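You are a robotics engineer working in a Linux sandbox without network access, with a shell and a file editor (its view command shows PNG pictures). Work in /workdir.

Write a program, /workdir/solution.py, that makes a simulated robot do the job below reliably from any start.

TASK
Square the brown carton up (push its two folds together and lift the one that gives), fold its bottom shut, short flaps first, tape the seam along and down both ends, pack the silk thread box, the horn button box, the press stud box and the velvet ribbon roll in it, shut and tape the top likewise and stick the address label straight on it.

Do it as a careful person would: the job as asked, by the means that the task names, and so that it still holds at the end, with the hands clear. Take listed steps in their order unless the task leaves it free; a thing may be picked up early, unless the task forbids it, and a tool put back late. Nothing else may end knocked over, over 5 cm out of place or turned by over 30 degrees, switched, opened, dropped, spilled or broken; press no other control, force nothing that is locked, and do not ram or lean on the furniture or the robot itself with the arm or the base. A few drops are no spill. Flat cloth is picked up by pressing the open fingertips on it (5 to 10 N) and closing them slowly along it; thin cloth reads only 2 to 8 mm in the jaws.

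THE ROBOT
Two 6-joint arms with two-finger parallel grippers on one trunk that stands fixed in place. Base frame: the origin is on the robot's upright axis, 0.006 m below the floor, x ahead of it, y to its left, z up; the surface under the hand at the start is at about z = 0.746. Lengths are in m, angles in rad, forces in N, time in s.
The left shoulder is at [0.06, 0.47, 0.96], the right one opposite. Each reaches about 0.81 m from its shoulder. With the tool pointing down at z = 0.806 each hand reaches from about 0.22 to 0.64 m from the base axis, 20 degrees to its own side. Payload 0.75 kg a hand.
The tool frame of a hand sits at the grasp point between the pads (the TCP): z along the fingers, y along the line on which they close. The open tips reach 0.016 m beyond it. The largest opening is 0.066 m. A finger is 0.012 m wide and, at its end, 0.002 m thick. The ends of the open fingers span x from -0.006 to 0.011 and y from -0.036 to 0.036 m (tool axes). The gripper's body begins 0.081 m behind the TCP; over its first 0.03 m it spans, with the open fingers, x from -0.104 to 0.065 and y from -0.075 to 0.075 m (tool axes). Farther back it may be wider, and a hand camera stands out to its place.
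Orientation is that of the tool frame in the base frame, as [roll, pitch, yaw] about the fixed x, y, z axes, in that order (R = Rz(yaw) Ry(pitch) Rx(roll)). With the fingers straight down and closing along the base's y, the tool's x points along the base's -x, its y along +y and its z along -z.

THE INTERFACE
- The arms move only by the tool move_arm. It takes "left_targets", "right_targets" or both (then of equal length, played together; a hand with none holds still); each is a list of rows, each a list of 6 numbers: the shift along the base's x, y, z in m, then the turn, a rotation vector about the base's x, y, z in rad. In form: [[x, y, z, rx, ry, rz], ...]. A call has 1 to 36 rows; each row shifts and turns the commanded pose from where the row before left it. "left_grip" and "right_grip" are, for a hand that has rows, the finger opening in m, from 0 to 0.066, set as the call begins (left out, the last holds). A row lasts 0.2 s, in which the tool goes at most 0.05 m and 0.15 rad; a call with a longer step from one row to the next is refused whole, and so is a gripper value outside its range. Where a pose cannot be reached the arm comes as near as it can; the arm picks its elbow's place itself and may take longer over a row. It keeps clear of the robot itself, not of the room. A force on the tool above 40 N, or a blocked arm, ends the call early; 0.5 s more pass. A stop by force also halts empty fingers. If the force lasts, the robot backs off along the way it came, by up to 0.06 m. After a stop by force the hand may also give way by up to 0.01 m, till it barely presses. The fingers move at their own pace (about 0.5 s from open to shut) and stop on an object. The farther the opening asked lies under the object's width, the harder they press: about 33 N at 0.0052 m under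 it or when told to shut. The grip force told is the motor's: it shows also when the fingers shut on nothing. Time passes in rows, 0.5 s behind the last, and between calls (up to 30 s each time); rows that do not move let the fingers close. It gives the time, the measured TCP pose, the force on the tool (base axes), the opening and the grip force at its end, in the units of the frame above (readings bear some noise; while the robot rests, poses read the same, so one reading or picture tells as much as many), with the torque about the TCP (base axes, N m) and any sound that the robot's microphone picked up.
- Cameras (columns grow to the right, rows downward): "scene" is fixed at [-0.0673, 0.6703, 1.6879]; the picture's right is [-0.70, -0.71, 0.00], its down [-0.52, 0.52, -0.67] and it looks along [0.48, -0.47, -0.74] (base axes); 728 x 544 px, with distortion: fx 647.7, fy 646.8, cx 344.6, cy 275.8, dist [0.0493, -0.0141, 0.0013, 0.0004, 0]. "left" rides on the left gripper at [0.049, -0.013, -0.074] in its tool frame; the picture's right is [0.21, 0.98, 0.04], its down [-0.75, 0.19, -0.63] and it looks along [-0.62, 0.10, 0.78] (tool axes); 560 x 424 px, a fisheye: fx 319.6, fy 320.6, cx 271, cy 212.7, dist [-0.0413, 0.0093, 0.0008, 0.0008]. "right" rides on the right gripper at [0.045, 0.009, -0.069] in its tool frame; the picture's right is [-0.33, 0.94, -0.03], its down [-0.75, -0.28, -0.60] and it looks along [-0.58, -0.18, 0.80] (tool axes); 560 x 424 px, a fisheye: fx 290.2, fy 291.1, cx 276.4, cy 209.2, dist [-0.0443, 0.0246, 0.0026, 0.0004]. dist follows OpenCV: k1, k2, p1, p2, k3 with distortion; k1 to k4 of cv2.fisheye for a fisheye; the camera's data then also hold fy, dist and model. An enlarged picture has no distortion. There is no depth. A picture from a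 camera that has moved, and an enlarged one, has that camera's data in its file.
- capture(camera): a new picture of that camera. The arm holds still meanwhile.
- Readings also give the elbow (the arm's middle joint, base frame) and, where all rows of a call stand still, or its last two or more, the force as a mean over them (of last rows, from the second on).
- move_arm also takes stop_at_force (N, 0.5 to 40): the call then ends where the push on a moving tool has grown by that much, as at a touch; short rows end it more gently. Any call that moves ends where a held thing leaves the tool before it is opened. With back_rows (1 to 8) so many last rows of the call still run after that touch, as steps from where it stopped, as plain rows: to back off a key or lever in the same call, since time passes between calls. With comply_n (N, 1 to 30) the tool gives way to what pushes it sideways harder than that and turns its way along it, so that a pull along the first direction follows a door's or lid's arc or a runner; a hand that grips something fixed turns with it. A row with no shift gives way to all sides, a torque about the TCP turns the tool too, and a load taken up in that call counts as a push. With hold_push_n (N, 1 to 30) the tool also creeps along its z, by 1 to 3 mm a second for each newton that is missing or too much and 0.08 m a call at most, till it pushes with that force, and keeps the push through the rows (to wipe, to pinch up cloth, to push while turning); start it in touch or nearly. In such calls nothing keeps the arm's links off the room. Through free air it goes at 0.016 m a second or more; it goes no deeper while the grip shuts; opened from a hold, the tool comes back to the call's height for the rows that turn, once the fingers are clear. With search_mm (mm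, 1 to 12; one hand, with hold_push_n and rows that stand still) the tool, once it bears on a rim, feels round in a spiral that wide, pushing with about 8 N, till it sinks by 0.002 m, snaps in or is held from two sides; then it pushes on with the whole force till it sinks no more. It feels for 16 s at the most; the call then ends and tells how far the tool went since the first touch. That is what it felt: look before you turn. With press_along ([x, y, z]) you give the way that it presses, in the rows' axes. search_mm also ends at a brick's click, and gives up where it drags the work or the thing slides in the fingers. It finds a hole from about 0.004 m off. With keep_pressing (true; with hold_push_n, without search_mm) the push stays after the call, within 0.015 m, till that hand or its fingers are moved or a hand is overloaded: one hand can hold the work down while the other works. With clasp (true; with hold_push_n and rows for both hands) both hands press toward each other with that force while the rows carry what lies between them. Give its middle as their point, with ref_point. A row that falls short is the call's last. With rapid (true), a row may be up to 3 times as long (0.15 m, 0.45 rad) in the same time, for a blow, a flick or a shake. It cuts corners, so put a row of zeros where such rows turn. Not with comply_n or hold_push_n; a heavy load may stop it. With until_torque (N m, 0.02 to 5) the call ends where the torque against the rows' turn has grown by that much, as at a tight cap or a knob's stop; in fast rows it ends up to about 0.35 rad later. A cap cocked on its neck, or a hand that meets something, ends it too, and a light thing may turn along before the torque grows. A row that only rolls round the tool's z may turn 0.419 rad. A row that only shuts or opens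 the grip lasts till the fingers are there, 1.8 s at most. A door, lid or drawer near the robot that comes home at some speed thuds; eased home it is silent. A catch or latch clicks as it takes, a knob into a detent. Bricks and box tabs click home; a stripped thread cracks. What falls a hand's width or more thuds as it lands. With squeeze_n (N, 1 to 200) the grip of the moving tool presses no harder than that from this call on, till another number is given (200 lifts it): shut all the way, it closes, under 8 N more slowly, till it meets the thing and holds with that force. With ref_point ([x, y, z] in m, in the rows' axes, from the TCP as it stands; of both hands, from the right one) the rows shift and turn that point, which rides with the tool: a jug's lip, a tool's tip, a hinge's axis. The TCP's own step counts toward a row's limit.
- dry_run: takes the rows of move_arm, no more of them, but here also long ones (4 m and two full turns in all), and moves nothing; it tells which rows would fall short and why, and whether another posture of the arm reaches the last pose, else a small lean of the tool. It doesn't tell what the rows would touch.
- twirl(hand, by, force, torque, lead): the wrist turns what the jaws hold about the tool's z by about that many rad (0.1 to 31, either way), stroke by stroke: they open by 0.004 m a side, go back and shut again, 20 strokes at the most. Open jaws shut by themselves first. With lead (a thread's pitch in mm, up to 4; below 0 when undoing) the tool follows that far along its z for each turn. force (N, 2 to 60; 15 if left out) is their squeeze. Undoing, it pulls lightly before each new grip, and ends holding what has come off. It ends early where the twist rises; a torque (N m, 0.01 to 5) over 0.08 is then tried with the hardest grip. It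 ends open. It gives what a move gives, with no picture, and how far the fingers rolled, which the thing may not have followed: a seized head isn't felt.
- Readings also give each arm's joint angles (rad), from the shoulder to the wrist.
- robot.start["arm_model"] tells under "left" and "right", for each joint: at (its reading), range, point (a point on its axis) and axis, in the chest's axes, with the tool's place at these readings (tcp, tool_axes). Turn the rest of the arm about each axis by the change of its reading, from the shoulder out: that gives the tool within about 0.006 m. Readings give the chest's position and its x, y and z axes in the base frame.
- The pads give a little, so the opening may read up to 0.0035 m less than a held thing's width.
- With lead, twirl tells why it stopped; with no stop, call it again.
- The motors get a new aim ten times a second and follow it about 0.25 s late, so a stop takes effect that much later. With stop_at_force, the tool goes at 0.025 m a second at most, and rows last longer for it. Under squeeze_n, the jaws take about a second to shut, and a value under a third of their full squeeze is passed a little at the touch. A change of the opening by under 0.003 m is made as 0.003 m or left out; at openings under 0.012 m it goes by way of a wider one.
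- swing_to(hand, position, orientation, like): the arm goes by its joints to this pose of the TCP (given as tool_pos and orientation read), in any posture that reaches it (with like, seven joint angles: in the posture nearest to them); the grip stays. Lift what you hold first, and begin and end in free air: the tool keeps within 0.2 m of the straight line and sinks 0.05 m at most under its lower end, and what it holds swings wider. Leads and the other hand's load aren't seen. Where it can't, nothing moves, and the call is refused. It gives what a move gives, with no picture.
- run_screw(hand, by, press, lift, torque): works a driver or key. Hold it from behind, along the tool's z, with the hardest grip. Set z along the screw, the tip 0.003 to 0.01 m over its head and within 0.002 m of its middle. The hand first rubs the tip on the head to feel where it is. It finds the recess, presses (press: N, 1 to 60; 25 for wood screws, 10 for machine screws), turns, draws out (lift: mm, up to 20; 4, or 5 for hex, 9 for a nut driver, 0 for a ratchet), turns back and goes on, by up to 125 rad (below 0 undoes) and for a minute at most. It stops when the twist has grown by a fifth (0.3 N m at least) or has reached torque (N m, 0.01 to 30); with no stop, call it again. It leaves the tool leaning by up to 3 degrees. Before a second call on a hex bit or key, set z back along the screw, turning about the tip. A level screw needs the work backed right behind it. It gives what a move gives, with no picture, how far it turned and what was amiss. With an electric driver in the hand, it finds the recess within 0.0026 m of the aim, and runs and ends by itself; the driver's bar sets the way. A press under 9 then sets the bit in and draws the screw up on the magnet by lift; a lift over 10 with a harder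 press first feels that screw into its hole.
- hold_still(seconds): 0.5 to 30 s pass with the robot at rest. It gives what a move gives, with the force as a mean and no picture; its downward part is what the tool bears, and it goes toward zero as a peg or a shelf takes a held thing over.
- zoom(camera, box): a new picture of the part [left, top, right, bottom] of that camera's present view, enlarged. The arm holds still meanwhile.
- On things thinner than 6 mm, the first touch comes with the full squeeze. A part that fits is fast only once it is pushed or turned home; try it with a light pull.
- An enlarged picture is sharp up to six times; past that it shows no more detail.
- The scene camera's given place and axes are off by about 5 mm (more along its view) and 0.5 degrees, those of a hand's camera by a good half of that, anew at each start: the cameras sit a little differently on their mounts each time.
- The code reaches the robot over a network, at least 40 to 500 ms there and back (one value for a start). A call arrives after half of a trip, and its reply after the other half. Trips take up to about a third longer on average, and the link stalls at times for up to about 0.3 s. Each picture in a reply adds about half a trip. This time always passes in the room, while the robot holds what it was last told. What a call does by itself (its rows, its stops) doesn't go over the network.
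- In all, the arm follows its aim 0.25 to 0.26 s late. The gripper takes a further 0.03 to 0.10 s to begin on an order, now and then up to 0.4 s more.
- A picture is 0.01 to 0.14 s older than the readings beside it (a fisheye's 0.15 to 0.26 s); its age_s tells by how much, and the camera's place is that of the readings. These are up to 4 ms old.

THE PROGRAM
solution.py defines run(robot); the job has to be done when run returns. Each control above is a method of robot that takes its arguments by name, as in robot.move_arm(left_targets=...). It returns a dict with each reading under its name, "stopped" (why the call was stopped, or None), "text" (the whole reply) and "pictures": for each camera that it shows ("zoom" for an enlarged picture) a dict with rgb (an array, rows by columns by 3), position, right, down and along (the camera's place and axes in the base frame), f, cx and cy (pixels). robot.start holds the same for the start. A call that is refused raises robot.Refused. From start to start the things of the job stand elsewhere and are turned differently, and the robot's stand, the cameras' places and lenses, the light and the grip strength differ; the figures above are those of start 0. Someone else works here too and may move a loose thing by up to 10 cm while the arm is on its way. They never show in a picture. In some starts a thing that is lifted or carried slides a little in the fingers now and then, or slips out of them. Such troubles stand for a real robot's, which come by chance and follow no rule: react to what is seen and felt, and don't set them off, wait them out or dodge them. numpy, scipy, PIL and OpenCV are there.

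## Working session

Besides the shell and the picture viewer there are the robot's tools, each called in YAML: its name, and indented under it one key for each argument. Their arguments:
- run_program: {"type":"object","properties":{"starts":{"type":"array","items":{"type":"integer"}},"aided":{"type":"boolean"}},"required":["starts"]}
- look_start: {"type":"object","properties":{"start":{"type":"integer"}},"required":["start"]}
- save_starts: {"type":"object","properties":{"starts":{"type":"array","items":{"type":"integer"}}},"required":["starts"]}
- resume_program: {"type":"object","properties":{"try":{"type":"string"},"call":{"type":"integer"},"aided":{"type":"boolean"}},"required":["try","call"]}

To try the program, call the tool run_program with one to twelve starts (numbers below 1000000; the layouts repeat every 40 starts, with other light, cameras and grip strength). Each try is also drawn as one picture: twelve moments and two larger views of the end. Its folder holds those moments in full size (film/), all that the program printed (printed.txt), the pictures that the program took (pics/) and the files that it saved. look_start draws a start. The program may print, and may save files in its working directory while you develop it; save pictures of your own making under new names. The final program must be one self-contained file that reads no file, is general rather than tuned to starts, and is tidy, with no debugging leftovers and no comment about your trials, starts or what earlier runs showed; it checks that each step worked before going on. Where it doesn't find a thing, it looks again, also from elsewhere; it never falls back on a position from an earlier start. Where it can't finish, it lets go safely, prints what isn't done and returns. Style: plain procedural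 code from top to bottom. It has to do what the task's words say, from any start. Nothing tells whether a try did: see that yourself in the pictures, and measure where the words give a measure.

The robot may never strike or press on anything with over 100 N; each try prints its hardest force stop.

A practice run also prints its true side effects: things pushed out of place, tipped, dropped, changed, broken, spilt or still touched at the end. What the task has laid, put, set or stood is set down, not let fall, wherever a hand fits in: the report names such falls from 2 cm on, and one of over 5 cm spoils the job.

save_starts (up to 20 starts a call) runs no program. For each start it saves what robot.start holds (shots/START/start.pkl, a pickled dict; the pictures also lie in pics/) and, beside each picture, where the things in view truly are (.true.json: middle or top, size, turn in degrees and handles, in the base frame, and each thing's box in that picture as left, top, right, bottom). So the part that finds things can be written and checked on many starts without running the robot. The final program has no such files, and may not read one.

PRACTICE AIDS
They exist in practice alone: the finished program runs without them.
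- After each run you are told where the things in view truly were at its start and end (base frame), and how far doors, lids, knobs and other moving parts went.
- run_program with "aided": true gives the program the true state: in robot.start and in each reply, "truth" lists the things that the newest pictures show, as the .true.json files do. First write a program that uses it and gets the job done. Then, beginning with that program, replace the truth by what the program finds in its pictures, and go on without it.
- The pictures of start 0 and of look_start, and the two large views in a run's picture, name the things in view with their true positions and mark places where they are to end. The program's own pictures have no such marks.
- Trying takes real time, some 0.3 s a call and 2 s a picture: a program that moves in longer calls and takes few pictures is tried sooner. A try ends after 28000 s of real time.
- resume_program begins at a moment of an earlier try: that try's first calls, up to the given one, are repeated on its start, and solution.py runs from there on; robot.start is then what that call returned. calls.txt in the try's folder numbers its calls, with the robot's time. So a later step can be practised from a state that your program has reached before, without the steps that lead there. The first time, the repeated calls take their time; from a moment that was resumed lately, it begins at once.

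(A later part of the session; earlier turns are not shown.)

```bash
cd /workdir && cat src/5_job.py
```

```text
# ---------------------------------------------------------------- picking and putting

def rest(*sides):
    """Take hands out of the way."""
    for side in sides:
        sign = 1 if side == "left" else -1
        travel(side, np.array([0.3, sign * 0.42, 1.0]), tool(0, 0, 0))


def grasps(name):
    """Poses in which to take one of the goods, the upright ones first."""
    c, k, half = S["room"][name][0]
    turns = range(0, 360, 30) if "roll" in name else (0, 180)
    leans = sorted(product(range(-40, 41, 10), range(-24, 25, 8)), key=lambda v: abs(v[0]) + 2 * abs(v[1]))
    for (pitch, bank), turn in product(leans, turns):
        m = k @ spin(Z, turn) @ spin(X, bank) @ spin(Y, 180 + pitch)
        yield c + Z * (half[2] - 0.01) + m[:, 2] * (0.007 + half[1] * math.sin(abs(bank) * DEG) / 2), m


def in_jaws(name, at):
    """The block of one of the goods once the jaws have squared it to themselves."""
    c, k, half = S["room"][name][0]
    across = at[1][:, 1]
    along = unit(np.cross(across, Z))
    return c, np.column_stack([along, across, np.cross(along, across)]), half


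def from_above(p, m):
    return [(p - m[:, 2] * 0.03 + Z * 0.04, m), (p - m[:, 2] * 0.03, m), (p, m)]


def grasp_margin(side, name, at):
    return margin(side, from_above(*at), 0.066, touch=("board", name))


def lowered(side, spot, m):
    """The pose, with these tool axes, in which what the hand holds comes down on a spot."""
    c, k, half = S["held"][side][0]
    return spot + Z * (np.abs((m @ k)[2]) @ half) - m @ c, m


def pick(side, name):
    """Take one of the goods, looking at it again from just above."""
    for _ in range(4):
        at = choose(f"take the {name}", grasps(name), lambda at: grasp_margin(side, name, at), 0.008)
        travel(side, *from_above(*at)[0], 0.066)
        before = S["room"][name][0]
        find_good(name, side)
        c, k, half = S["room"][name][0]
        if np.linalg.norm(c - before[0]) > 0.015:
            continue
        at = min(grasps(name), key=lambda new: np.abs(new[1] - at[1]).sum())
        go(side, *from_above(*at)[1])
        settle(side)
        go(side, *at, step=0.008)
        if abs(grip(side, 0.0, squeeze_n=12) - 2 * half[1]) < 0.008:
            hold(side, [in_jaws(name, at)], at)
            del S["room"][name]
            shift(side, Z * 0.05, step=0.012)
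            return
        grip(side, 0.066)
        go(side, *from_above(*at)[0])
    raise Trouble(f"the {name} can't be gripped")


def let_go(side, name):
    """Open the jaws a little, and note where what they held now stands."""
    c, k, half = moved(S["held"][side], *pose(side))[0]
    foot = c - Z * (np.abs(k[2]) @ half)
    grip(side, min(0.066, width(side) + 0.012))
    hold(side)
    S["room"][name] = [(foot + Z * half[2], spin(Z, heading_of(k[:, 0])), half)]


def set_down(side, name, spots, suits):
    """Put what a hand holds on the first of these spots where it suits what comes next."""
    o, _ = S["board"]
    held = S["held"][side][0]
    leans = sorted(product(range(-20, 21, 10), repeat=2), key=np.linalg.norm)[:21]

    def options():
        for spot, turn in product(spots, range(0, 180, 30)):
            S["room"][name] = [(spot + Z * held[2][2], spin(Z, turn), held[2])]
            fits = distance(skin(S["room"][name], 0.015), blocks_but(name, "board")) > 0.02 and suits()
            del S["room"][name]
            for (pitch, bank), back in product(leans if fits else [], (0, 180)):
                yield lowered(side, spot, spin(Z, turn + back) @ spin(X, bank) @ spin(Y, pitch) @ held[1].T)

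    p, m = choose(f"set the {name} down", options(), lambda at: grasp_margin(side, name, at), 0.008)
    travel(side, p + Z * 0.05, m)
    go(side, p - Z * 0.002, step=0.01)
    let_go(side, name)
    move(**{side: from_above(p, m)[1::-1]}, step=0.015)


def board_spots(cost):
    """Places all over the board's top, the cheapest first."""
    o, b = S["board"]
    return sorted((o + b @ [x, y, 0] for x, y in product(np.arange(-0.145, 0.15, 0.02), np.arange(-0.385, 0.4, 0.02))), key=cost)


def move_aside(name, suits):
    """Put one of the goods where it is not in the way."""
    was = S["room"][name][0][0]
    side = max(SIDES, key=lambda s: max(min(grasp_margin(s, name, at), 0.008) for at in grasps(name)))
    pick(side, name)
    set_down(side, name, board_spots(lambda p: np.linalg.norm(p - was) + 0.8 * np.linalg.norm(p - SHOULDER[side])), suits)


# ---------------------------------------------------------------- squaring up

def fold_arc(fold, m, angle):
    """Where the right fold is, from its place when flat, once the end walls stand at an angle."""
    a, flat = angle * DEG, 2 * DEG
    return fold + 0.15 * (m[:, 1] * (math.cos(flat) - math.cos(a)) + Z * (math.sin(a) - math.sin(flat)))


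def left_fold_way(option):
    o, k = S["flat"]
    x, m = option
    return [(o + k @ [x, y, z], k @ m) for y, z in ((0.04, 0.09), (0.016, 0.02), (0.016, 0), (-0.012, 0))]


def left_fold_margin(option, skip=()):
    return margin("left", left_fold_way(option), touch=("board", "walls"), skip=skip)


def left_fold_options():
    return [(x, tool(tilt, -90 + turn, roll)) for xs in ((-0.025, 0, -0.04, 0.025), (-0.075, -0.1))
            for tilt, turn, x, roll in product((23, 30, 38), (0, 15, -15, 30), xs, (180, 0))]


def make_room():
    """Move goods that are in the way of the left hand at its fold, or of the standing carton."""
    def in_way(option):
        return [name for name in GOODS if left_fold_margin(option, set(GOODS) - {name}) < 0.006]

    def off_work_place(name):
        return distance(skin(S["room"][name]), [tube_block(*S["place"])]) > 0.03

    possible = [option for option in left_fold_options() if left_fold_margin(option, GOODS) > 0.008]
    if not possible:
        raise Trouble("the carton's left fold is out of reach")
    option = min(possible, key=lambda option: len(in_way(option)))
    for name in GOODS:
        if name in in_way(option) or not off_work_place(name):
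            move_aside(name, lambda: off_work_place(name) and left_fold_margin(option, set(S["room"]) - {name}) > 0.008
                       and distance(skin(S["room"][name]), arm_blocks("left", posture("left", *left_fold_way(option)[2]), 0)) > 0.015)


def square_up():
    """Push the two folds together, lift the right one and crease the walls beyond upright."""
    o, k = S["flat"]
    y = k[:, 1]
    option = choose("reach the left fold", left_fold_options(), left_fold_margin, 0.01)
    (over_left, left_axes), _, (left, _), _ = left_fold_way(option)
    fold = o + k @ [max(option[0], -0.04), -0.366, 0.006]
    right = fold - y * 0.012 - Z * 0.006

    def right_way(m):
        return [(right + Z * 0.09, m), (right, m)] + [(fold_arc(fold, k, a), m) for a in (30, 60, 100, 138)]

    right_axes = choose("reach the right fold", (k @ tool(tilt, 90 + turn, roll) for tilt, turn, roll in
                                                 product((25, 20, 30), (0, -15, 15, -30), (180, 0))),
                        lambda m: margin("right", right_way(m), touch=("board", "walls")), 0.01)
    travel("left", over_left, left_axes, 0.0)
    travel("right", right + Z * 0.09, right_axes, 0.0)
    move([(left + Z * 0.02, left_axes)], [(right + Z * 0.02, right_axes)])
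    settle(*SIDES)
    move([(left - Z * 0.008, left_axes)], [(right - Z * 0.008, right_axes)], step=0.006)
    left[2], right[2] = pose("left")[0][2], pose("right")[0][2]
    fold[2] = right[2] + 0.006
    move([(left - Z * 0.003, left_axes)], [(right + Z * 0.006, right_axes)])
    settle("right", within=0.0007)
    stop = left - y * 0.012 - Z * 0.004
    line = unit((stop - fold) * [1, 1, 0])

    def push(stages, step=0.006):
        move([pushing("left", stop, left_axes, -line * force) for _, force in stages],
             [pushing("right", fold_arc(fold, k, a), right_axes, line * force) for a, force in stages], step=step)

    push([(2, force) for force in (0, 4, 8, 12, 15)], 0.004)
    push([(a, np.interp(a, [6, 12, 25], [15, 11, 6])) for a in (3, 4, 5, 6, 7, 9, 12, 15, 20, 25)])
    push([(a, np.interp(a, [25, 50], [6, 3])) for a in range(30, 61, 5)])
    go("left", over_left + y * 0.01)
    move(right=[(fold_arc(fold, k, a) + y * 0.003 - Z * 0.002, right_axes) for a in range(63, 139, 5)], step=0.007)
    wait(10)
    move(right=[(fold_arc(fold, k, a) + Z * 0.004, right_axes) for a in (125, 110, 95, 85, 70, 60)], step=0.02)
    shift("right", Z * 0.06 - y * 0.02)
    return o + k @ [0, -HALF[1], HALF[0] + CARD / 2], k @ spin(Y, -90)


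def work_place():
    """Where the carton is to stand: on the board, clear of gun and feeder, and handy for both arms."""
    o, b = S["board"]
    for spot in board_spots(lambda p: np.linalg.norm((p[:2] - [0.39, -0.15]) * [1.2, 1])):
        c = spot + Z * (HINGE[0] + FLAP)
        k = spin(Z, np.interp(c[1], [-0.35, -0.05], [15, 50]))
        points = skin([tube_block(c, k)])
        if (np.all(np.abs((points - o) @ b)[:, :2] < [0.22, 0.43])
                and distance(points, S["room"]["gun"] + S["room"]["feeder"] + S["room"]["label"]) > 0.085):
            return c, k
    raise Trouble("there is no place for the carton")


def stand_up(c, k):
    """Take the lying carton by its upper bottom flap and stand it on its top flaps at the work place."""
    S["room"]["walls"] = [tube_block(c, k)]
    goal, goal_axes = S["place"]
    turn = rotvec(goal_axes @ k.T)

    def carried(at, part):
        m = rot(turn * part) @ k
        middle = c + (goal - c) * part
        middle[2] = S["board"][0][2] + np.abs(m[2]) @ tube_block(c, k)[2] + 0.03
        in_line = frame(at[1][:, 2] * [1, 1, 0], at[1][:, 0])
        return middle + m @ k.T @ (at[0] - c), m @ k.T @ in_line

    def way(at):
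        p, m = at
        return [(p - m[:, 2] * 0.045, m), at] + [carried(at, part) for part in np.linspace(0, 1, 10)]

    def pinches():
        for pitch, yaw, sign in product((9, 18), (0, 15, 30, -15), (1, -1)):
            z = k @ spin(X, yaw) @ spin(Y, pitch) @ -Z
            yield c + k @ [HALF[0] - 0.003, 0, HINGE[0] + FLAP - 0.02], frame(z, sign * np.cross(z, Z))

    at = choose("stand the carton up", pinches(), lambda at: margin("right", way(at), 0.04, skip=("walls",)))
    poses = way(at)
    travel("right", *poses[0], 0.04)
    settle("right")
    go("right", *at, step=0.01)
    if grip("right", 0.0, squeeze_n=200) < 0.0008:
        raise Trouble("the carton's flap was missed")
    move(right=poses[2:], step=0.012)
    settle("right")
    shift("right", -Z * 0.031, step=0.006)
    grip("right", 0.03)
    shift("right", Z * 0.045)
    note_carton(goal, goal_axes, [0] * 4)


# ---------------------------------------------------------------- flaps

def sweep_flaps(long, goal, seconds):
    """Turn two facing flaps to an angle, one hand on each so that their pushes cancel, and crease them there."""
    c, k = S["carton"]
    index = {"left": 0, "right": 2} if long else {"left": 1, "right": 3}
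    name = "long flaps" if long else "short flaps"
    face = 1 if goal > 0 else -1
    start = face * min(face * S["flaps"][i] for i in index.values())
    first = start - face * 22

    def point(side, along, angle):
        hinge, m = flap_frame(c, k, index[side], angle)
        reach = np.interp(abs(angle - start), [20, 80], [0.06, 0.052])
        return hinge + m @ [face * 0.005, 0, reach] + k[:, 1] * along

    def entry(side, along):
        p = point(side, along, first)
        out = wall_axes(k, index[side])[:, 0] * (0.035 if first < -45 else 0)
        return [np.r_[(p + out)[:2], c[2] + LID + FLAP + 0.025], p + out]

    angles = np.linspace(first, goal, 7)

    def score(side, option):
        flaps = [[flap_block(c, k, i, face * max(face * a, face * start)) for i in index.values()]
                 for a in [first, first, *angles]]
        return margin(side, way(side, option), near=flaps, skip=(name,), touch=("walls", "short flaps") if long and face > 0 else ())

    def way(side, option, angles=angles):
        along, m = option
        return [(p, m) for p in entry(side, along) + [point(side, along, a) for a in angles]]

    turns = {"left": (-90, -110, -70, -130, -50), "right": (90, 70, 110, 50, 130)}
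    if long:
        turns = ({"left": (-115, -135, -90, -70), "right": (45, 20, 70, 0, 90)} if face > 0 else
                 {"left": (-90, -70, -50, -105), "right": (90, 110, 70, 135)})
    plan = None
    for along in ((0, 0.03, 0.06) if face > 0 else (0.06, 0.03, 0.075)) if long else (0,):
        options = {side: [(along, k @ tool(tilt, turn, roll)) for tilt, turn, roll in
                          product((35, 25, 45, 55, 65, 15, 75), turns[side], (0, 180, 90, -90))] for side in SIDES}
        try:
            plan = choose_pair(f"fold the {name}", options, way, score)
            break
        except Trouble:
            continue
    if plan is None:
        raise Trouble(f"there is no room to fold the {name}")
    fine = np.linspace(first, goal, int(abs(goal - first) / 8) + 2)
    ways = {side: way(side, plan[side], fine) for side in SIDES}
    for side in SIDES[::-1]:
        travel(side, *ways[side][0], 0.0)
    move(**{side: ways[side][1:3] for side in SIDES}, step=0.015)
    settle(*SIDES)
    move(**{side: ways[side][3:] for side in SIDES}, step=0.01)
    wait(seconds)
    back = [i for i, a in enumerate(fine, 2) if face * a > face * goal * 0.35][::-1]
    move(**{side: [ways[side][i] for i in back] + [(ways[side][back[-1]][0] + Z * 0.05, plan[side][1])] for side in SIDES}, step=0.015)
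    flaps = [0.58 * goal if i in index.values() else a for i, a in enumerate(S["flaps"])]
    note_carton(c, k, flaps)


def crease_in(i):
    """Press a short flap well down into the carton, so that it stays nearly shut."""
    c, k = S["carton"]
    hinge, m = flap_frame(c, k, i, 0)

    def way(option):
        across, axes = option
        return [(hinge + m @ [-inward, 0, up] + k[:, 0] * across, axes) for inward, up in
                ((0.036, 0.1), (0.036, 0.04), (0.035, 0), (0.03, -0.02), (0.025, -0.029))]

    options = [(-sign * across, k @ spin(Y, sign * pitch) @ spin(X, bank) @ frame(-Z, sign * X)) for bank, (pitch, across), sign in
               product((0, 8, -8, 16, -16), ((12, 0.028), (8, 0.02), (16, 0.036)), (1, -1))]
    poses = way(choose("crease a short flap", options, lambda option: margin("right", way(option), touch=("walls",), skip=("short flaps",))))
    travel("right", *poses[0], 0.0)
    go("right", *poses[1])
    settle("right")
    move(right=poses[2:], step=0.006)
    wait(10)
    move(right=poses[2::-1], step=0.02)
    S["flaps"][i] = 82
    note_carton(c, k, S["flaps"])


def fold_shut():
    """Fold the short flaps in, then the long ones over them."""
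    find_carton()
    sweep_flaps(False, 90, 1)
    rest("left")
    for i in (3, 1):
        find_carton()
        crease_in(i)
    find_carton()
    sweep_flaps(True, 95, 10)
    rest("right", "left")
    find_carton()


# ---------------------------------------------------------------- taping

def gun_grasp():
    g, m = S["gun"]
    return g + m @ HANDLE, m @ tool(30, 0, 180)


def take_gun():
    p, m = gun_grasp()
    travel("right", p + Z * 0.09, m, 0.05)
    find_gun()
    p, m = gun_grasp()
    go("right", p + Z * 0.05, m)
    settle("right")
    go("right", p, step=0.008)
    if not 0.017 < grip("right", 0.0, squeeze_n=200) < 0.027:
        raise Trouble("the tape gun's handle was missed")
    g, axes = S["gun"]
    sagged = p, axes @ tool(33, 0, 180)
    hold("right", S["room"].pop("gun"), sagged)
    S["roller"] = sagged[1].T @ (g + axes @ ROLLER - p), sagged[1].T @ axes
    move(right=[(p + Z * 0.03, m)], step=0.006)
    shift("right", Z * 0.1)


def put_gun_back():
    p, m = gun_grasp()
    travel("right", p + Z * 0.1, m)
    go("right", p + Z * 0.03)
    settle("right")
    go("right", p, step=0.006)
    grip("right", 0.05)
    hold("right")
    S["room"]["gun"] = gun_blocks(*S["gun"])
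    shift("right", Z * 0.09)


def roller_at(along, up, lean):
    """The hand's pose for the roller's middle at a place over the seam (mm), the handle trailing by lean."""
    c, k = S["carton"]
    offset, gun = S["roller"]
    m = k @ spin(X, lean) @ np.column_stack([-Z, -Y, -X]) @ gun.T
    return c + k @ [0, along / 1000, LID + up / 1000] - m @ offset, m


def roll_on(*stops, step=0.006):
    """Lead the roller through stops; tells what was heard."""
    move(right=[roller_at(*stop) for stop in stops], step=step, turn=0.06)
    return str(S["reply"].get("heard") or "")


def tape():
    """Lay one strip up the right end, along the seam and down the left end, while the left hand holds the carton."""
    take_gun()
    c, k = S["carton"]
    top = c + Z * LID
    end = (HALF[1] + CARD / 2 + ROLLER_RADIUS) * 1000

    def press_down(what, options, opening, stops, lift):
        gun = [b for stop in stops for b in arm_blocks("right", posture("right", *roller_at(*stop)), 0.022)]
        p, m = choose(what, options, lambda at: margin("left", [(at[0] + Z * lift, at[1]), at, (at[0] - Z * 0.005, at[1])], opening,
                                                       touch=("walls",), skip=("long flaps", "short flaps"), beside=gun))
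        travel("left", p + Z * lift, m, opening)
        settle("left")
        go("left", p - Z * 0.006, step=0.008)
        pin("left", 10)

    travel("right", *roller_at(-end - 40, -30, 0))
    find_roller()
    press_down("hold the flaps shut", [(top + k @ [0, y, 0], k @ tool(tilt, -90 + turn, roll)) for y, turn, tilt, roll in
                                       product((0.05, 0.065, 0.08), (0, 12, -12), (30, 40, 20, 50), (0, 180))],
               0.066, [(-end, -30, 0), (-30, 12, 0)], 0.075)
    note_carton(c, k, [90] * 4)
    roll_on((-end - 12, -40, 0))
    settle("right")
    for depth in range(4, 33, 4):
        if "rip" in roll_on((depth - end, -40, 0)):
            break
    roll_on((depth + 3 - end, -40, 0), (depth + 3 - end, -12, 0))
    roll_on((-end - 4, -6, 0), (-end - 4, 26, 0), (-100, 26, 0), step=0.01)
    roll_on((-100, 1, 0), (-30, 1, 0))
    unpin("left")
    press_down("hold the carton down", [(top + k @ [x, y, 0], k @ tool(tilt, turn, roll)) for y, x, tilt, turn, roll in
                                        product((0.02, 0.045, 0.07), (0.056, 0.064), (40, 50, 30, 60, 70), (-135, -120, -150, -105), (180, 0, 90, -90))],
               0.0, [(-30, 12, 0), (20, 12, -10), (60, 12, -20), (110, 12, -30), (end, -40, -55)], 0.03)
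    roll_on((20, 1, -10), (60, 1, -20), (112, 2, -30))
    roll_on((end + 10, 26, -45), (end + 20, 15, -55), (end + 16, -14, -55), step=0.01)
    settle("right")
    for depth in range(4, 41, 4):
        if "rip" in roll_on((end - depth, -14, -55)):
            break
    roll_on((end - depth - 3, -14, -55), (end - depth - 3, -42, -55))
    for lean in (-35, -25, -18):
        if "snap" in roll_on((end - depth + 4, -42, lean)):
            break
    roll_on((end + 25, -42, lean), (end + 25, 50, lean), (0, 70, -10), (-end, 70, 0), step=0.02)
    unpin("left")
    put_gun_back()


# ---------------------------------------------------------------- turning over and packing

def turn_over():
    """Clasp the carton by its ends and roll it over with the right hand, about the left fingertips."""
    c, k = S["carton"]
    floor = S["board"][0][2]
    tall = c[2] + LID - floor
    axle = np.r_[c[:2], floor + tall / 2]
    goal, goal_axes = S["place"]
    goal = np.r_[goal[:2], axle[2]]
    carton = ("walls", "long flaps", "short flaps")

    def stages(yaw):
        """The axle's middle, the carton's axes, how far it is lifted and how far it is rolled."""
        high, mid = (axle + goal) / 2 + Z * 0.1, heading_of(goal_axes[:, 0]) + yaw
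        up = [(axle + (high - axle) * t, spin(Z, heading_of(k[:, 0]) * (1 - u) + mid * u), u, 0) for t, u in ((0, 0), (0.4, 0), (0.7, 0.4), (1, 1))]
        down = [(goal + (high - goal) * t, spin(Z, mid - yaw * (1 - u)), u, 180) for t, u in ((0.7, 0.4), (0.4, 0), (0, 0))]
        return up + [(high, spin(Z, mid), 1, a) for a in range(30, 181, 30)] + down

    def way(side, option):
        yaw, tilt, turn, roll = option
        if side == "left":
            poses = [(p + m[:, 1] * (HALF[1] + 0.005), m @ tool(tilt, -90 + turn, roll)) for p, m, _, _ in stages(yaw)]
        else:
            poses = [(p - m[:, 1] * (HALF[1] + 0.006 - 0.004 * u), m @ tool(tilt + (90 - tilt) * u, 90, roll + turn * a)) for p, m, u, a in stages(yaw)]
        out = 0.018 if side == "left" else -0.018
        (a, first), (b, last) = poses[0], poses[-1]
        return [(a + k[:, 1] * out, first), *poses, (b + goal_axes[:, 1] * out * 1.5, last)]

    def score(side, option):
        near = [[(p, m @ spin(Y, a), np.r_[HALF, tall / 2])] for p, m, _, a in stages(option[0])]
        return margin(side, way(side, option), 0.06 * (side == "right"), near=[near[0], *near, near[-1]], skip=carton)

    plan = None
    for yaw in (-20, -35, -10, 0):
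        options = {"left": [(yaw, *v) for v in product((50, 60, 40, 70), (0, 15, -15, 30, -30), (0, 180, 90, -90))],
                   "right": [(yaw, *v) for v in product((50, 60, 42), (1, -1), (0, 180))]}
        try:
            plan = choose_pair("turn the carton over", options, way, score, 0.06)
            break
        except Trouble:
            continue
    if plan is None:
        raise Trouble("there is no room to turn the carton over")
    ways = {side: way(side, plan[side]) for side in SIDES}
    travel("left", *ways["left"][0], 0.0)
    travel("right", *ways["right"][0], 0.06)
    settle(*SIDES)
    clasped = {side: [pushing(side, *at, stage[1][:, 1] * sign * 9) for at, stage in zip(ways[side][1:], stages(yaw))]
               for side, sign in zip(SIDES, (-1, 1))}
    move(**{side: [ways[side][1], clasped[side][0]] for side in SIDES}, step=0.005)
    move(**{side: clasped[side][1:4] for side in SIDES}, step=0.01, turn=0.07)
    move(**{side: clasped[side][4:-3] for side in SIDES}, turn=0.1)
    move(**{side: clasped[side][-3:] for side in SIDES}, step=0.008, turn=0.07)
    move(**{side: ways[side][-2:] for side in SIDES}, step=0.006)
    note_carton(np.r_[goal[:2], floor + LID], goal_axes, [0] * 4)


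def fetch(name):
    """Get one of the goods into the right hand; the left one brings it over if it lies too far."""
    def handy():
        return max(grasp_margin("right", name, at) for at in list(grasps(name))[:10 * (6 if "roll" in name else 1)]) > 0.008

    if not handy():
        pick("left", name)
        spots = board_spots(lambda p: max(np.linalg.norm(p - SHOULDER["left"]) - 0.03, np.linalg.norm(p - SHOULDER["right"])))
        set_down("left", name, spots[:250], handy)
        rest("left")
    pick("right", name)


def pack(name, x, y):
    """Set one of the goods down on the carton's floor, at a place given in its axes."""
    fetch(name)
    c, k = S["carton"]
    spot = c + k @ [x, y, 2 * CARD - LID]

    def way(m):
        p, m = lowered("right", spot, m)
        inward = k @ [-x, -y, 0] * 0.3
        return [(p + inward + Z * 0.19, m), (p + inward + Z * 0.1, m), (p + inward / 2 + Z * 0.05, m), (p + Z * 0.03, m), (p, m)]

    leans = sorted(product(range(-30, 31, 5), repeat=2), key=np.linalg.norm)
    options = [k @ spin(Z, turn) @ spin(X, bank) @ spin(Y, pitch) @ S["held"]["right"][0][1].T for (pitch, bank), turn in product(leans, (0, 180))]

    def score(m):
        return min(margin("right", way(m), width("right") + 0.012, touch=S["room"]),
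                   margin("right", way(m), width("right") + 0.012, touch=("board",)) + 0.008)

    poses = way(choose(f"pack the {name}", options, score, 0.012))
    travel("right", *poses[0])
    move(right=poses[1:3], step=0.02)
    settle("right")
    move(right=poses[3:], step=0.008)
    let_go("right", name)
    move(right=[(poses[-1][0] - poses[-1][1][:, 2] * 0.025, poses[-1][1]), *poses[1::-1]], step=0.015)


# ---------------------------------------------------------------- the label

def stick_label():
    """Peel the label off its feeder with the left hand, lay it along the seam and press it on with the right."""
    edge, b = find_label()
    c, k = S["carton"]
    top = c + Z * LID

    def taking(option):
        tilt, turn, roll = option
        m = b @ spin(Y, tilt) @ tool(90, turn, roll)
        p = edge + b[:, 0] * 0.014
        return [(p - m[:, 2] * 0.04 + Z * 0.05, m), (p - m[:, 2] * 0.035, m), (p, m), (p + Z * 0.04 - b[:, 0] * 0.012, m), (p + Z * 0.11, m)]

    def laying(option):
        tilt, turn, roll = option
        m = k @ spin(Z, -90) @ spin(Y, tilt) @ tool(90, turn, roll)
        return [(top + k @ [0, y, z], m) for y, z in ((0.055, 0.11), (0.055, 0.06), (0.055, 0.016), (0.1, 0.022), (0.13, 0.07))]

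    options = [((take, turn, roll), (lay, turn, roll)) for turn, take, lay, roll in product((0, -15, 15, -30), (20, 28, 36), (35, 42, 50, 28), (90, -90))]
    take, lay = choose("stick the label on", options, lambda both: min(
        margin("left", taking(both[0]), 0.024, touch=("label", "feeder")),
        margin("left", laying(both[1]), 0.012, touch=("walls", "long flaps", "short flaps"))))
    poses = taking(take)
    travel("left", *poses[0], 0.024)
    go("left", *poses[1])
    settle("left")
    go("left", *poses[2], step=0.006)
    grip("left", 0.0, squeeze_n=200)
    move(left=poses[3:], step=0.005)
    del S["room"]["label"]
    p, m = aim("left")
    hold("left", [block(p, b @ spin(Y, take[0] + 15), (0, -38, -10), (105, 38, 10))])
    poses = laying(lay)
    travel("left", *poses[0])
    settle("left")
    move(left=poses[1:3], step=0.006)
    hold("left")

    def dab(y, m):
        return [(top + k @ [0, y, z], m) for z in (0.04, -0.01, 0.04)]

    m = choose("press the label on", (k @ tool(*v) for v in product((20, 30, 10), (90, 60, 120, 30), (0, 180, 90, -90))),
               lambda m: margin("right", dab(-0.01, m)[:2], touch=("walls", "long flaps", "short flaps"), beside=resting("left")))
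    travel("right", *dab(-0.01, m)[0], 0.0)
    go("right", top + k @ [0, -0.01, 0], step=0.008)
    pin("right", 8)
    grip("left", 0.012)
    move(left=poses[3:], step=0.005)
    rest("left")
    unpin("right")
    for y in (0.015, 0.04, 0.06, -0.035):
        move(right=dab(y, m), step=0.01)


def job(stage):
    S["held"] = {side: [] for side in SIDES}
    S["load"] = {side: skin([]) for side in SIDES}
    if stage("survey"):
        for side in SIDES:
            take_up(side)
        survey()
        S["place"] = work_place()
    if stage("room"):
        make_room()
    if stage("square"):
        find_flat()
        S["lying"] = square_up()
        S["room"]["walls"] = [tube_block(*S["lying"])]
        rest("left")
    if stage("stand"):
        stand_up(*find_lying(*S["lying"]))
    if stage("fold1"):
        fold_shut()
    if stage("tape1"):
        tape()
    if stage("turn"):
        find_carton()
        turn_over()
    if stage("splay"):
        find_carton()
        sweep_flaps(True, -105, 10)
        rest("left")
    for name, (x, y) in zip(GOODS, ((0, -0.066), (0.036, 0), (0, 0.066), (-0.036, 0))):
        if stage(name.split()[0]):
            find_carton()
            pack(name, x, y)
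    if stage("fold2"):
        fold_shut()
    if stage("tape2"):
        tape()
    if stage("label"):
        find_carton()
        stick_label()
        rest("right")
    stage("end")
```

```bash
cd /workdir && for f in dev/aid.py dev/h.py dev/dry.py dev/lay.py dev/cam.py dev/t.py b.sh d.sh w.sh p.sh z.sh v.sh r.py tools.py; do echo "=== $f"; cat $f; done
```

```text
=== dev/aid.py

def tblock(n):
    t=S['T'][n]; return [(np.array(t['centre']),rot(Z*t['yaw']*D),np.array(t['size'])/2)]
def survey():
    o,B=S['board']=tboard(); S['gun']=gunframe()
    S['room']={'board':[block(o,B,(-200,-600,-100),(600,600,0))],'feeder':[block(o,B,(42,240,0),(165,360,76))],'label':[block(o,B,(22,262,72),(137,338,77))],
      'leaflet':[block(o+B@[0.2,0,-0.012],B@rot(Y*30*D),(0,-280,0),(100,340,300))],'gun':gun_blocks(*gunframe())}
    if not DRY and any(n not in S['T'] for n in GOODS+('brown carton left wall',)): rest(*SIDES); cap(); cap('left')
    for n in GOODS:
        if n not in S['T']: S['T'][n]=dict(centre=o+B@[0.09,0.41,0.014],yaw=0,size=[.07,.042,.028]); print('MISSING',n)
        S['room'][n]=tblock(n)
    find_flat()
def find_flat():
    if 'brown carton left wall' in S['T']: S['flat']=flat()
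    else: o,B=S['board']; S['flat']=o+B@[0.005,0.18,0],B
    S['room']['walls']=[block(*S['flat'],(-126,-362,0),(126,0,12))]
def find_good(name,side):
    if not DRY:
        cap(side); old=S['room'][name][0]; S['room'][name]=tblock(name)
        if 'roll' in name: c,k,h=S['room'][name][0]; S['room'][name]=[(c,old[1],h)]
        say(name,'off',((S['room'][name][0][0]-old[0])*1000).round(),'tilt',S['T'][name]['tilt'])
def find_lying(c,k):
    if DRY: return c,k
    cap(); c2,K=tcarton(); say('lying off',((c2-c)*1000).round()); return c2,spin(Z,heading_of(K[:,1])-90)@spin(Y,-90)
def find_carton():
    if DRY: return
    cap(); c0,k0=S['carton']; c,K=tcarton(); k=spin(Z,heading_of(K[:,1])-90); up=K[2,2]>0
    fl=[ang(n+(' bottom' if up else ' top')) if f"brown carton {n} {'bottom' if up else 'top'} flap" in S['T'] else 0 for n in (('back','left','front','right') if up else ('front','left','back','right'))]
    say('carton off',(k0.T@(c-c0)*1000).round(),round(heading_of(k[:,0])-heading_of(k0[:,0])),'up',K[2,2].round(3),np.round(fl)); note_carton(c,k,fl)
def find_gun():
    if DRY: return
    cap('right'); t=S['T']['red tape gun']; S['gun']=np.r_[t['centre'][:2],S['board'][0][2]],spin(Z,t['yaw'])
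def find_roller(keep=True):
    if DRY: return
    if keep: cap('right')
    t=S['T']['red tape gun']; p,m=pose('right'); G0=m@S['roller'][1]
    h=np.array(t['handles'][0]) if 'handles' in t else None
    def res(v):
        G=rot(v)@G0; r=[np.arccos(G[2,2])-t['tilt']*D,np.cross(G[:,0],[np.cos(t['yaw']*D),np.sin(t['yaw']*D),0])[2],*(v*0.02)]
        if h is not None: r+=list((h-t['centre']-G@[-0.094,-0.017,0])/0.095)
        else: r+=list(np.cross(G[:,1],G0[:,1])*0.2)
        return r
    s=least_squares(res,np.zeros(3)); G=rot(s.x)@G0; R=t['centre']+G@[0.141,-0.051,0]
    d=np.degrees(rotvec(G0.T@G)).round().astype(int); c,K=S['carton']
    say('gun slip',d,'roller',(K.T@(R-c-Z*LID)*1000).round().astype(int),'off',(K.T@(R-p-m@S['roller'][0])*1000).round().astype(int),'H' if h is not None else '')
    if keep: S['roller']=m.T@(R-p),m.T@G
def find_label():
    o,B=S['board']
    if DRY or 'address label' not in S['T']: return o+B@[0.023,0.3,0.075],B
    return np.array(S['T']['address label']['centre'])-B[:,0]*0.057,B
STAGES='survey room square stand fold1 tape1 turn splay silk horn press velvet fold2 tape2 label end'.split()
class Done(Exception): pass
def staged(first='survey',last='end'):
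    def stage(n):
        if STAGES.index(n)<STAGES.index(first): return False
        S['robot'].dump(); print('STAGE',n,'at',S['robot'].n)
        if STAGES.index(n)>STAGES.index(last): raise Done
        return True
    try: job(stage)
    except Done: pass
_choose=choose
def choose(what,options,score,enough=0.015,least=0.002):
    t=time.time(); b=_choose(what,options,score,enough,least); s=score(b)
    if s<enough or time.time()-t>3: print(f'   TIGHT {what}: {s*1000:.0f} ({time.time()-t:.0f}s)')
    return b
_margin=margin; CALLS=[]
def margin(side,poses,opening=0.0,near=None,**o):
    v=_margin(side,poses,opening,near,**o); CALLS.append((v,side,poses,opening,near,o)); del CALLS[:-1500]; return v
def explain(side,poses,opening,near,o):
    global LOW,HIGH
    out=[]; bad=0
    for j,at in enumerate(poses):
        lo,hi=LOW,HIGH; LOW,HIGH=lo-9,hi+9; q=posture(side,*at); LOW,HIGH=lo,hi
        if q is None: d=np.linalg.norm(at[0]-at[1]@(Z*HAND+TIP)-SHOULDER[side]); out.append(f'far{d*1000:.0f}'); bad=max(bad,d-0.59); continue
        s=np.minimum(q-LOW,HIGH-q); c={f'q{s.argmin()}={q[s.argmin()]:.2f}':slack(q)}; sk=set(S['room'])
        c['robot']=clearance(side,q,opening,skip=sk,beside=o.get('beside',()))
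        if near: c['near']=clearance(side,q,opening,skip=sk,near=near[j])
        for n in S['room']:
            if n not in o.get('skip',()): c[n]=clearance(side,q,opening,skip=sk-{n},touch=o.get('touch',()))
        n=min(c,key=c.get); out.append(f'{n}:{c[n]*1000:.0f}' if c[n]<0.012 else f'({q[3]:.1f},{q[4]:.1f},{q[5]:.1f})'); bad=max(bad,0.012-c[n])
    return bad,side[0]+' z'+str(poses[0][1][:,2].round(2))+' '+' '.join(out)
def why(n=3):
    for side in SIDES:
        for b,t in sorted(explain(*c[1:]) for c in CALLS if c[1]==side)[:n]: print('   WHY',t)
_choose2=choose
def choose(what,options,score,enough=0.015,least=0.002):
    if not isinstance(options,type(x for x in ())) or 'fold the' not in what and 'turn the' not in what: CALLS.clear()
    try: b=_choose2(what,options,score,enough,least)
    except Trouble:
        if os.environ.get('W'): why()
        raise
    finally: CALLS.clear()
    if os.environ.get('W') and score(b)<enough: why(1)
    return b
=== dev/h.py

import pickle, os, time, traceback
np.set_printoptions(precision=4,suppress=True,linewidth=200)
D=DEG
DOWN=np.diag([-1.,1,-1])
VERB=[1]
class Wrap:
    def __init__(s,r,n): s.r=r; s.n=n; s.Refused=r.Refused; s.start=r.start; s.f=open('state.pkl','wb'); s.last=None; s.mid=False
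    def dump(s):
        if s.last and VERB[0]:
            r=S['reply']; k,kw=s.last; o=''
            for h in SIDES:
                if h+'_targets' in kw or kw.get('hand')==h:
                    a,b=pose(h); p,m=aim(h)
                    o+=f"{h[0].upper()}{(a*1000).round().astype(int)} e{((a-p)*1000).round().astype(int)} {np.degrees(np.linalg.norm(rotvec(b@m.T))):.0f}d F{np.round(r[h+'_contact_force']).astype(int)} g{r[h+'_grip_width']*1000:.1f} "
            if o and not s.mid: print(s.n,' '.join(o.split()),r['stopped'] or '','REACH' if 'out of reach' in r['text'] else '',*[f'{k}: {v}' for k,v in r.items() if not k.startswith(('left_','right_','chest')) and 'allow' not in k and 'stop' not in k and k not in('stopped','text','time','arm_model','truth','pictures')],tline())
        s.last=None
        d={k:v for k,v in S.items() if k not in('robot','shots')}; d['reply']={k:v for k,v in d['reply'].items() if k not in('pictures','truth')}
        pickle.dump((s.n,d),s.f); s.f.flush()
    def __getattr__(s,k):
        def f(**kw):
            s.dump(); s.n+=1; r=getattr(s.r,k)(**kw); s.last=(k,kw); s.mid=len(kw.get('left_targets',kw.get('right_targets',[])))==36 and not r['stopped']; truth(r); return r
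        return f
def truth(r):
    S.setdefault('T',{}).update({t['name']:t for t in r.get('truth',[])})
    for t in r.get('truth',[]):
        if t['name'].endswith('wall'): S['wall']=180-t['now'] if 'back' in t['name'] else t['now']
def tline():
    o=f"| W{wall():.1f} "; T=S['T']
    for n in sorted(T):
        t=T[n]
        if 'now' in t:
            if abs(t['now'])>2.5 and 'wall' not in n: o+=''.join(w[0] for w in n.split()[2:4]).upper()+f"={t['now']:.0f} "
        elif n in('brown carton','red tape gun')[:S.get('tn',1)]: o+=f"{n.split()[-1][0]}{[round(1000*v) for v in t.get('centre',t.get('top'))]} y{t.get('yaw'):.0f} t{t.get('tilt')} ".replace(', ',',')
    if o==S.get('tline'): return ''
    S['tline']=o
    return o
def say(*a):
    S['robot'].dump(); print('  ',*a,tline())
def run(robot):
    n=0; S['reply']=robot.start
    for s in SIDES: S[s]={}; reset_aim(s)
    if RESUME:
        n=int(RESUME[1]); f=open(f'/workdir/runs/{RESUME[0]}/state.pkl','rb')
        while True:
            i,d=pickle.load(f)
            if i==n: break
        if 'r' in d:
            for s in SIDES: p,m=d.pop(s); reset_aim(s,(p+m@TIP,m))
            d.pop('r')
        S.update(d); S['reply']=robot.start
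    else: S['cam']={k:v for k,v in robot.start['pictures']['scene'].items() if k!='rgb'}
    S['robot']=Wrap(robot,n); truth(robot.start)
    try: main(S['robot'])
    except Exception: S['robot'].dump(); print("\n".join(l for l in traceback.format_exc().split("\n") if l.startswith("  File") or not l.startswith(" "))[-500:])
    finally: S['robot'].dump(); print('END',S['robot'].n,round(S['reply']['time'])); print(' '*3000)
def peek(p,half=0.2):
    c=S['cam']; uv=project(c,p); h=half*c['f']/np.dot(np.array(p)-c['position'],c['along'])
    w=h*4/3; u=np.clip(uv[0],w,728-w); v=np.clip(uv[1],h,544-h)
    return S['robot'].zoom(camera='scene',box=[int(max(0,u-w)),int(max(0,v-h)),int(min(728,u+w)),int(min(544,v+h))])
def cap(c='scene'): return S['robot'].capture(camera=c)
def variant(starts):
    b=np.array(S['T']['black project board']['centre'][:2])
    P={0:(.469,-.283),1:(.419,-.157),2:(.42,-.164),3:(.522,-.234),4:(.483,-.283),5:(.483,-.093),6:(.469,-.148),7:(.45,-.178),8:(.485,-.198),9:(.441,-.153),10:(.464,-.194),11:(.482,-.305),12:(.403,-.207),13:(.39,-.405),14:(.479,-.331),15:(.482,-.172),16:(.479,-.136),17:(.504,-.105),18:(.456,-.226),19:(.458,-.123)}
    return int(np.argmin([np.linalg.norm(b-P[s]) for s in starts]))
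def wall(): return S['wall']
def ang(n): return S['T'][f'brown carton {n} flap']['now']
def tboard():
    b=S['T']['black project board']; return np.array(b['centre'])+Z*0.006,rot(Z*(b['yaw']+90)*D)
def tcarton():
    """middle of the walls; axes: x front->back wall, y right->left wall, z toward the bottom flaps"""
    c={k:np.array(S['T'][('brown carton '+k).strip()]['centre']) for k in('','back wall','left wall','right wall')}
    y=unit(c['left wall']-c['right wall']); x=c['back wall']-c['']; x=unit(x-y*(x@y))
    return sum(c.values())/4,np.column_stack([x,y,np.cross(x,y)])
def flat():
    t=S['T']['brown carton left wall']; i=S['T']['brown carton inside']; C=rot(Z*(i['yaw']+90)*D)
    o=np.array(t['centre'])+C@[0,0.075,0]; o[2]=S['T']['black project board']['foot_top_z'][1]
    return o,C
def sync():
    for s in SIDES: take_up(s)
def cstate():
    c,K=tcarton(); say('carton',(c*1000).round(),'x',K[:,0].round(2),'z',K[:,2].round(2))
def qs(side,p,m): print(side,posture(side,p,m))
def gunframe():
    o,B=tboard(); return o+B@[0.007,-0.321,0],B@rot(Z*10*D)
def lean(tilt, heading=90):
    """The direction that is tilt degrees from straight down, toward a heading."""
    t, h = tilt * DEG, heading * DEG
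    return np.array([np.sin(t) * np.cos(h), np.sin(t) * np.sin(h), -np.cos(t)])


def lab():
    t=S['T']['address label']; say('label',t['centre'],t['yaw'],t['tilt'],t['foot_top_z'])
=== dev/dry.py
import sys,os,io,contextlib,json,glob
os.chdir('/tmp'); G={}; exec(compile(open('/workdir/solution.py').read(),'/workdir/solution.py','exec'),G); globals().update(G)
class Fake:
    class Refused(Exception): pass
    def __init__(s,start):
        if RESUME:
            f=open(f'/workdir/runs/{RESUME[0]}/state.pkl','rb')
            while True:
                i,d=pickle.load(f)
                if i==int(RESUME[1]): break
            s.start=d.get('reply',d.get('r'))
        else:
            s.start=pickle.load(open(f'/workdir/shots/{start}/start.pkl','rb')); s.start['truth']=sum([(lambda t:t if isinstance(t,list) else t['things'])(json.load(open(f))) for f in glob.glob(f'/workdir/shots/{start}/pics/*.true.json')],[])
        s.r=dict(s.start,stopped=None,text=''); s.cmd={}
    def put(s,h,p,m,near):
        s.cmd[h]=p,m; s.r[h+'_tool_pos']=p; s.r[h+'_orientation']=Rotation.from_matrix(m).as_euler('xyz')
        lo,hi=G['LOW'],G['HIGH']; G['LOW'],G['HIGH']=lo-1,hi+1; q=posture(h,p+m@TIP,m); G['LOW'],G['HIGH']=lo,hi
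        if q is not None: s.r[h+'_joint angles']=np.insert(q*MIRROR[h],2,0)
    def move_arm(s,**k):
        s.r=dict(s.r)
        for h in SIDES:
            if h+'_targets' in k:
                p,m=s.cmd.get(h,(S[h]['sent'][0]-S[h]['sent'][1]@TIP,S[h]['sent'][1]))
                for r in k[h+'_targets']: p=p+r[:3]; m=rot(r[3:])@m
                s.put(h,p,m,S[h]['q']); n=len(k[h+'_targets'])
                if h+'_grip' in k: s.r[h+'_grip_width']=max(0.003,k[h+'_grip'])
        s.r['time']+=0.2*n+0.8
        return s.r
    def swing_to(s,hand,position,orientation,like):
        s.r=dict(s.r); s.put(hand,np.array(position),Rotation.from_euler('xyz',orientation).as_matrix(),np.delete(like,2)*MIRROR[hand]); return s.r
    def __getattr__(s,k): return lambda **kw:s.r
o=io.StringIO(); G['DRY']=True; G['lead']=lambda *a:np.zeros(6)
with contextlib.redirect_stdout(o): run(Fake(int(sys.argv[1]) if len(sys.argv)>1 else 7))
t=o.getvalue().strip().split('\n'); print('\n'.join(l[:200] for l in (t if os.environ.get('V') else t[-16:] if any('Trouble' in l or 'Error' in l for l in t) else t[-1:]) if '^^' not in l))
=== dev/lay.py
import json,glob,pickle,numpy as np
def things(s):
    T={}
    for f in glob.glob(f'/workdir/shots/{s}/pics/*.true.json'):
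        t=json.load(open(f)); t=t if isinstance(t,list) else t['things']
        T.update({x['name']:x for x in t})
    return T
def start(s): return pickle.load(open(f'/workdir/shots/{s}/start.pkl','rb'))
=== dev/cam.py


def project(cam, pts):
    d = np.asarray(pts, float) - cam["position"]
    x, y, z = d @ cam["right"], d @ cam["down"], d @ cam["along"]
    k = cam.get("dist")
    if cam.get("model") == "fisheye":
        r = np.hypot(x, y) + 1e-12
        t = np.minimum(np.arctan2(r, z), 1.6)
        s = t * (1 + k[0] * t ** 2 + k[1] * t ** 4 + k[2] * t ** 6 + k[3] * t ** 8) / r
        x, y = x * s, y * s
    else:
        z = np.maximum(z, 1e-3)
        x, y = x / z, y / z
        if k is not None:
            r = np.minimum(x * x + y * y, 1.2)
            s = 1 + k[0] * r + k[1] * r ** 2 + k[4] * r ** 3
            x, y = (x * s + 2 * k[2] * x * y + k[3] * (r + 2 * x * x),
                    y * s + k[2] * (r + 2 * y * y) + 2 * k[3] * x * y)
    return np.stack([cam["cx"] + cam["f"] * x, cam["cy"] + cam.get("fy", cam["f"]) * y], -1)
=== dev/t.py
def main(robot): staged()
=== b.sh
cd /workdir; (echo "RESUME='$1 $2'.split(); DRY=False"; cat src/*.py dev/cam.py dev/h.py dev/aid.py dev/t.py) > solution.py; python3 dev/dry.py $ST
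=== d.sh
cd /workdir; for s in $*; do echo "$s: $(V=1 python3 dev/dry.py $s | grep -E 'TIGHT|Trouble|Error|STAGE|END|MISSING' | awk '/STAGE/{st=$2;next}{printf "[%s] %s; ",st,$0}' | sed -E 's/ +/ /g; s/TIGHT //g; s/ \(0s\)//g')"; done
=== w.sh
cd /workdir; W=1 V=1 python3 dev/dry.py $1 | grep -E 'WHY|TIGHT|Trouble|Error|STAGE|File' | sed -E 's/ +/ /g' | tail -${2:-12} | cut -c1-260
=== p.sh
cd /workdir; n=$(ls -d runs/* | tail -1 | cut -d_ -f1); for d in ${n}_*; do echo "== $d"; grep -v '^ *$' $d/printed.txt | grep -E "${1:-.}" | tail -${2:-200} | sed -E "s/ g0.0//g; s/ [0-9]d//g; s/\[ /[/g; s/ +/ /g" | cut -c1-200; done
=== z.sh
cd /workdir; rm -f pics/m.png; n=$(ls -d runs/* | tail -1 | cut -d_ -f1); python3 mont.py ${3:-$1} ${2:-480} $(for d in ${n}_*; do ls $d/pics/*${4:-zoom}.png | tail -$1; done)
=== v.sh
cd /workdir; rm -f pics/m.png; n=$(ls -d runs/* | tail -1 | cut -d_ -f1); python3 mont.py ${1:-3} ${2:-600} $(ls ${n}_*${3}/pics/*.png | grep -v /000_ | grep -E "${4:-.}")
=== r.py
import sys
def rep(f,*pairs):
    s=open('/workdir/'+f).read()
    for a,b in zip(pairs[::2],pairs[1::2]):
        if s.count(a)!=1: print('!!',s.count(a),'matches:',a[:70]); continue
        s=s.replace(a,b)
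    open('/workdir/'+f,'w').write(s)
def fun(f,new):
    """replace top-level functions by name (or append)"""
    import re
    s=open('/workdir/'+f).read()
    for part in re.split(r'\n\n\n(?=def )',new.strip('\n')):
        name=re.match(r'def (\w+)',part).group(1); m=re.search(r'^def '+name+r'\(.*?(?=\n\n\n|\n?\Z)',s,re.S|re.M)
        s=s[:m.start()]+part+s[m.end():] if m else s.rstrip('\n')+'\n\n\n'+part+'\n'
    open('/workdir/'+f,'w').write(s)
J='src/5_job.py'
=== tools.py
import json,cv2,numpy as np,sys,glob,pickle,os
np.set_printoptions(precision=4,suppress=True,linewidth=220)
exec(open('/workdir/dev/kin.py').read()); exec(open('/workdir/dev/cam.py').read())
def load(f):
    c=json.load(open(f[:-4]+'.json')); c={k:(np.array(v) if isinstance(v,list) else v) for k,v in c.items()}
    c['rgb']=cv2.imread(f)[:,:,::-1].copy(); return c
def ortho(c,o,ex,ey,xr,yr,res):
    xs=np.arange(xr[0],xr[1],res); ys=np.arange(yr[1],yr[0],-res)
    P=np.array(o)+xs[None,:,None]*np.array(ex)+ys[:,None,None]*np.array(ey)
    uv=project(c,P).astype(np.float32)
    return cv2.remap(c['rgb'],uv[...,0],uv[...,1],cv2.INTER_CUBIC)
def grid(im,xr,yr,res,st=0.02):
    im=im.copy()
    for x in np.arange(np.ceil(xr[0]/st)*st,xr[1],st):
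        u=int(round((x-xr[0])/res)); cv2.putText(im,f'{x*1000:.0f}',(u-10,12),0,0.35,(255,255,0),1)
        for y in np.arange(np.ceil(yr[0]/st)*st,yr[1],st):
            v=int(round((yr[1]-y)/res)); cv2.drawMarker(im,(u,v),(0,255,255),cv2.MARKER_CROSS,5); cv2.putText(im,f'{y*1000:.0f}',(2,v+3),0,0.35,(255,255,0),1)
    return im
def save(im,f='/workdir/pics/m.png'): cv2.imwrite(f,np.ascontiguousarray(im[:,:,::-1]))
def gam(im,g=0.6): return (255*(im/255.)**g).astype(np.uint8)
def jac(side,q):
    J=np.zeros((6,6)); _,_,p,m=fk(side,q)
    for i in range(6):
        d=np.zeros(6); d[i]=1e-6; _,_,p2,m2=fk(side,q+d); J[:3,i]=(p2-p)/1e-6; J[3:,i]=rotvec(m2@m.T)/1e-6
    return J
```

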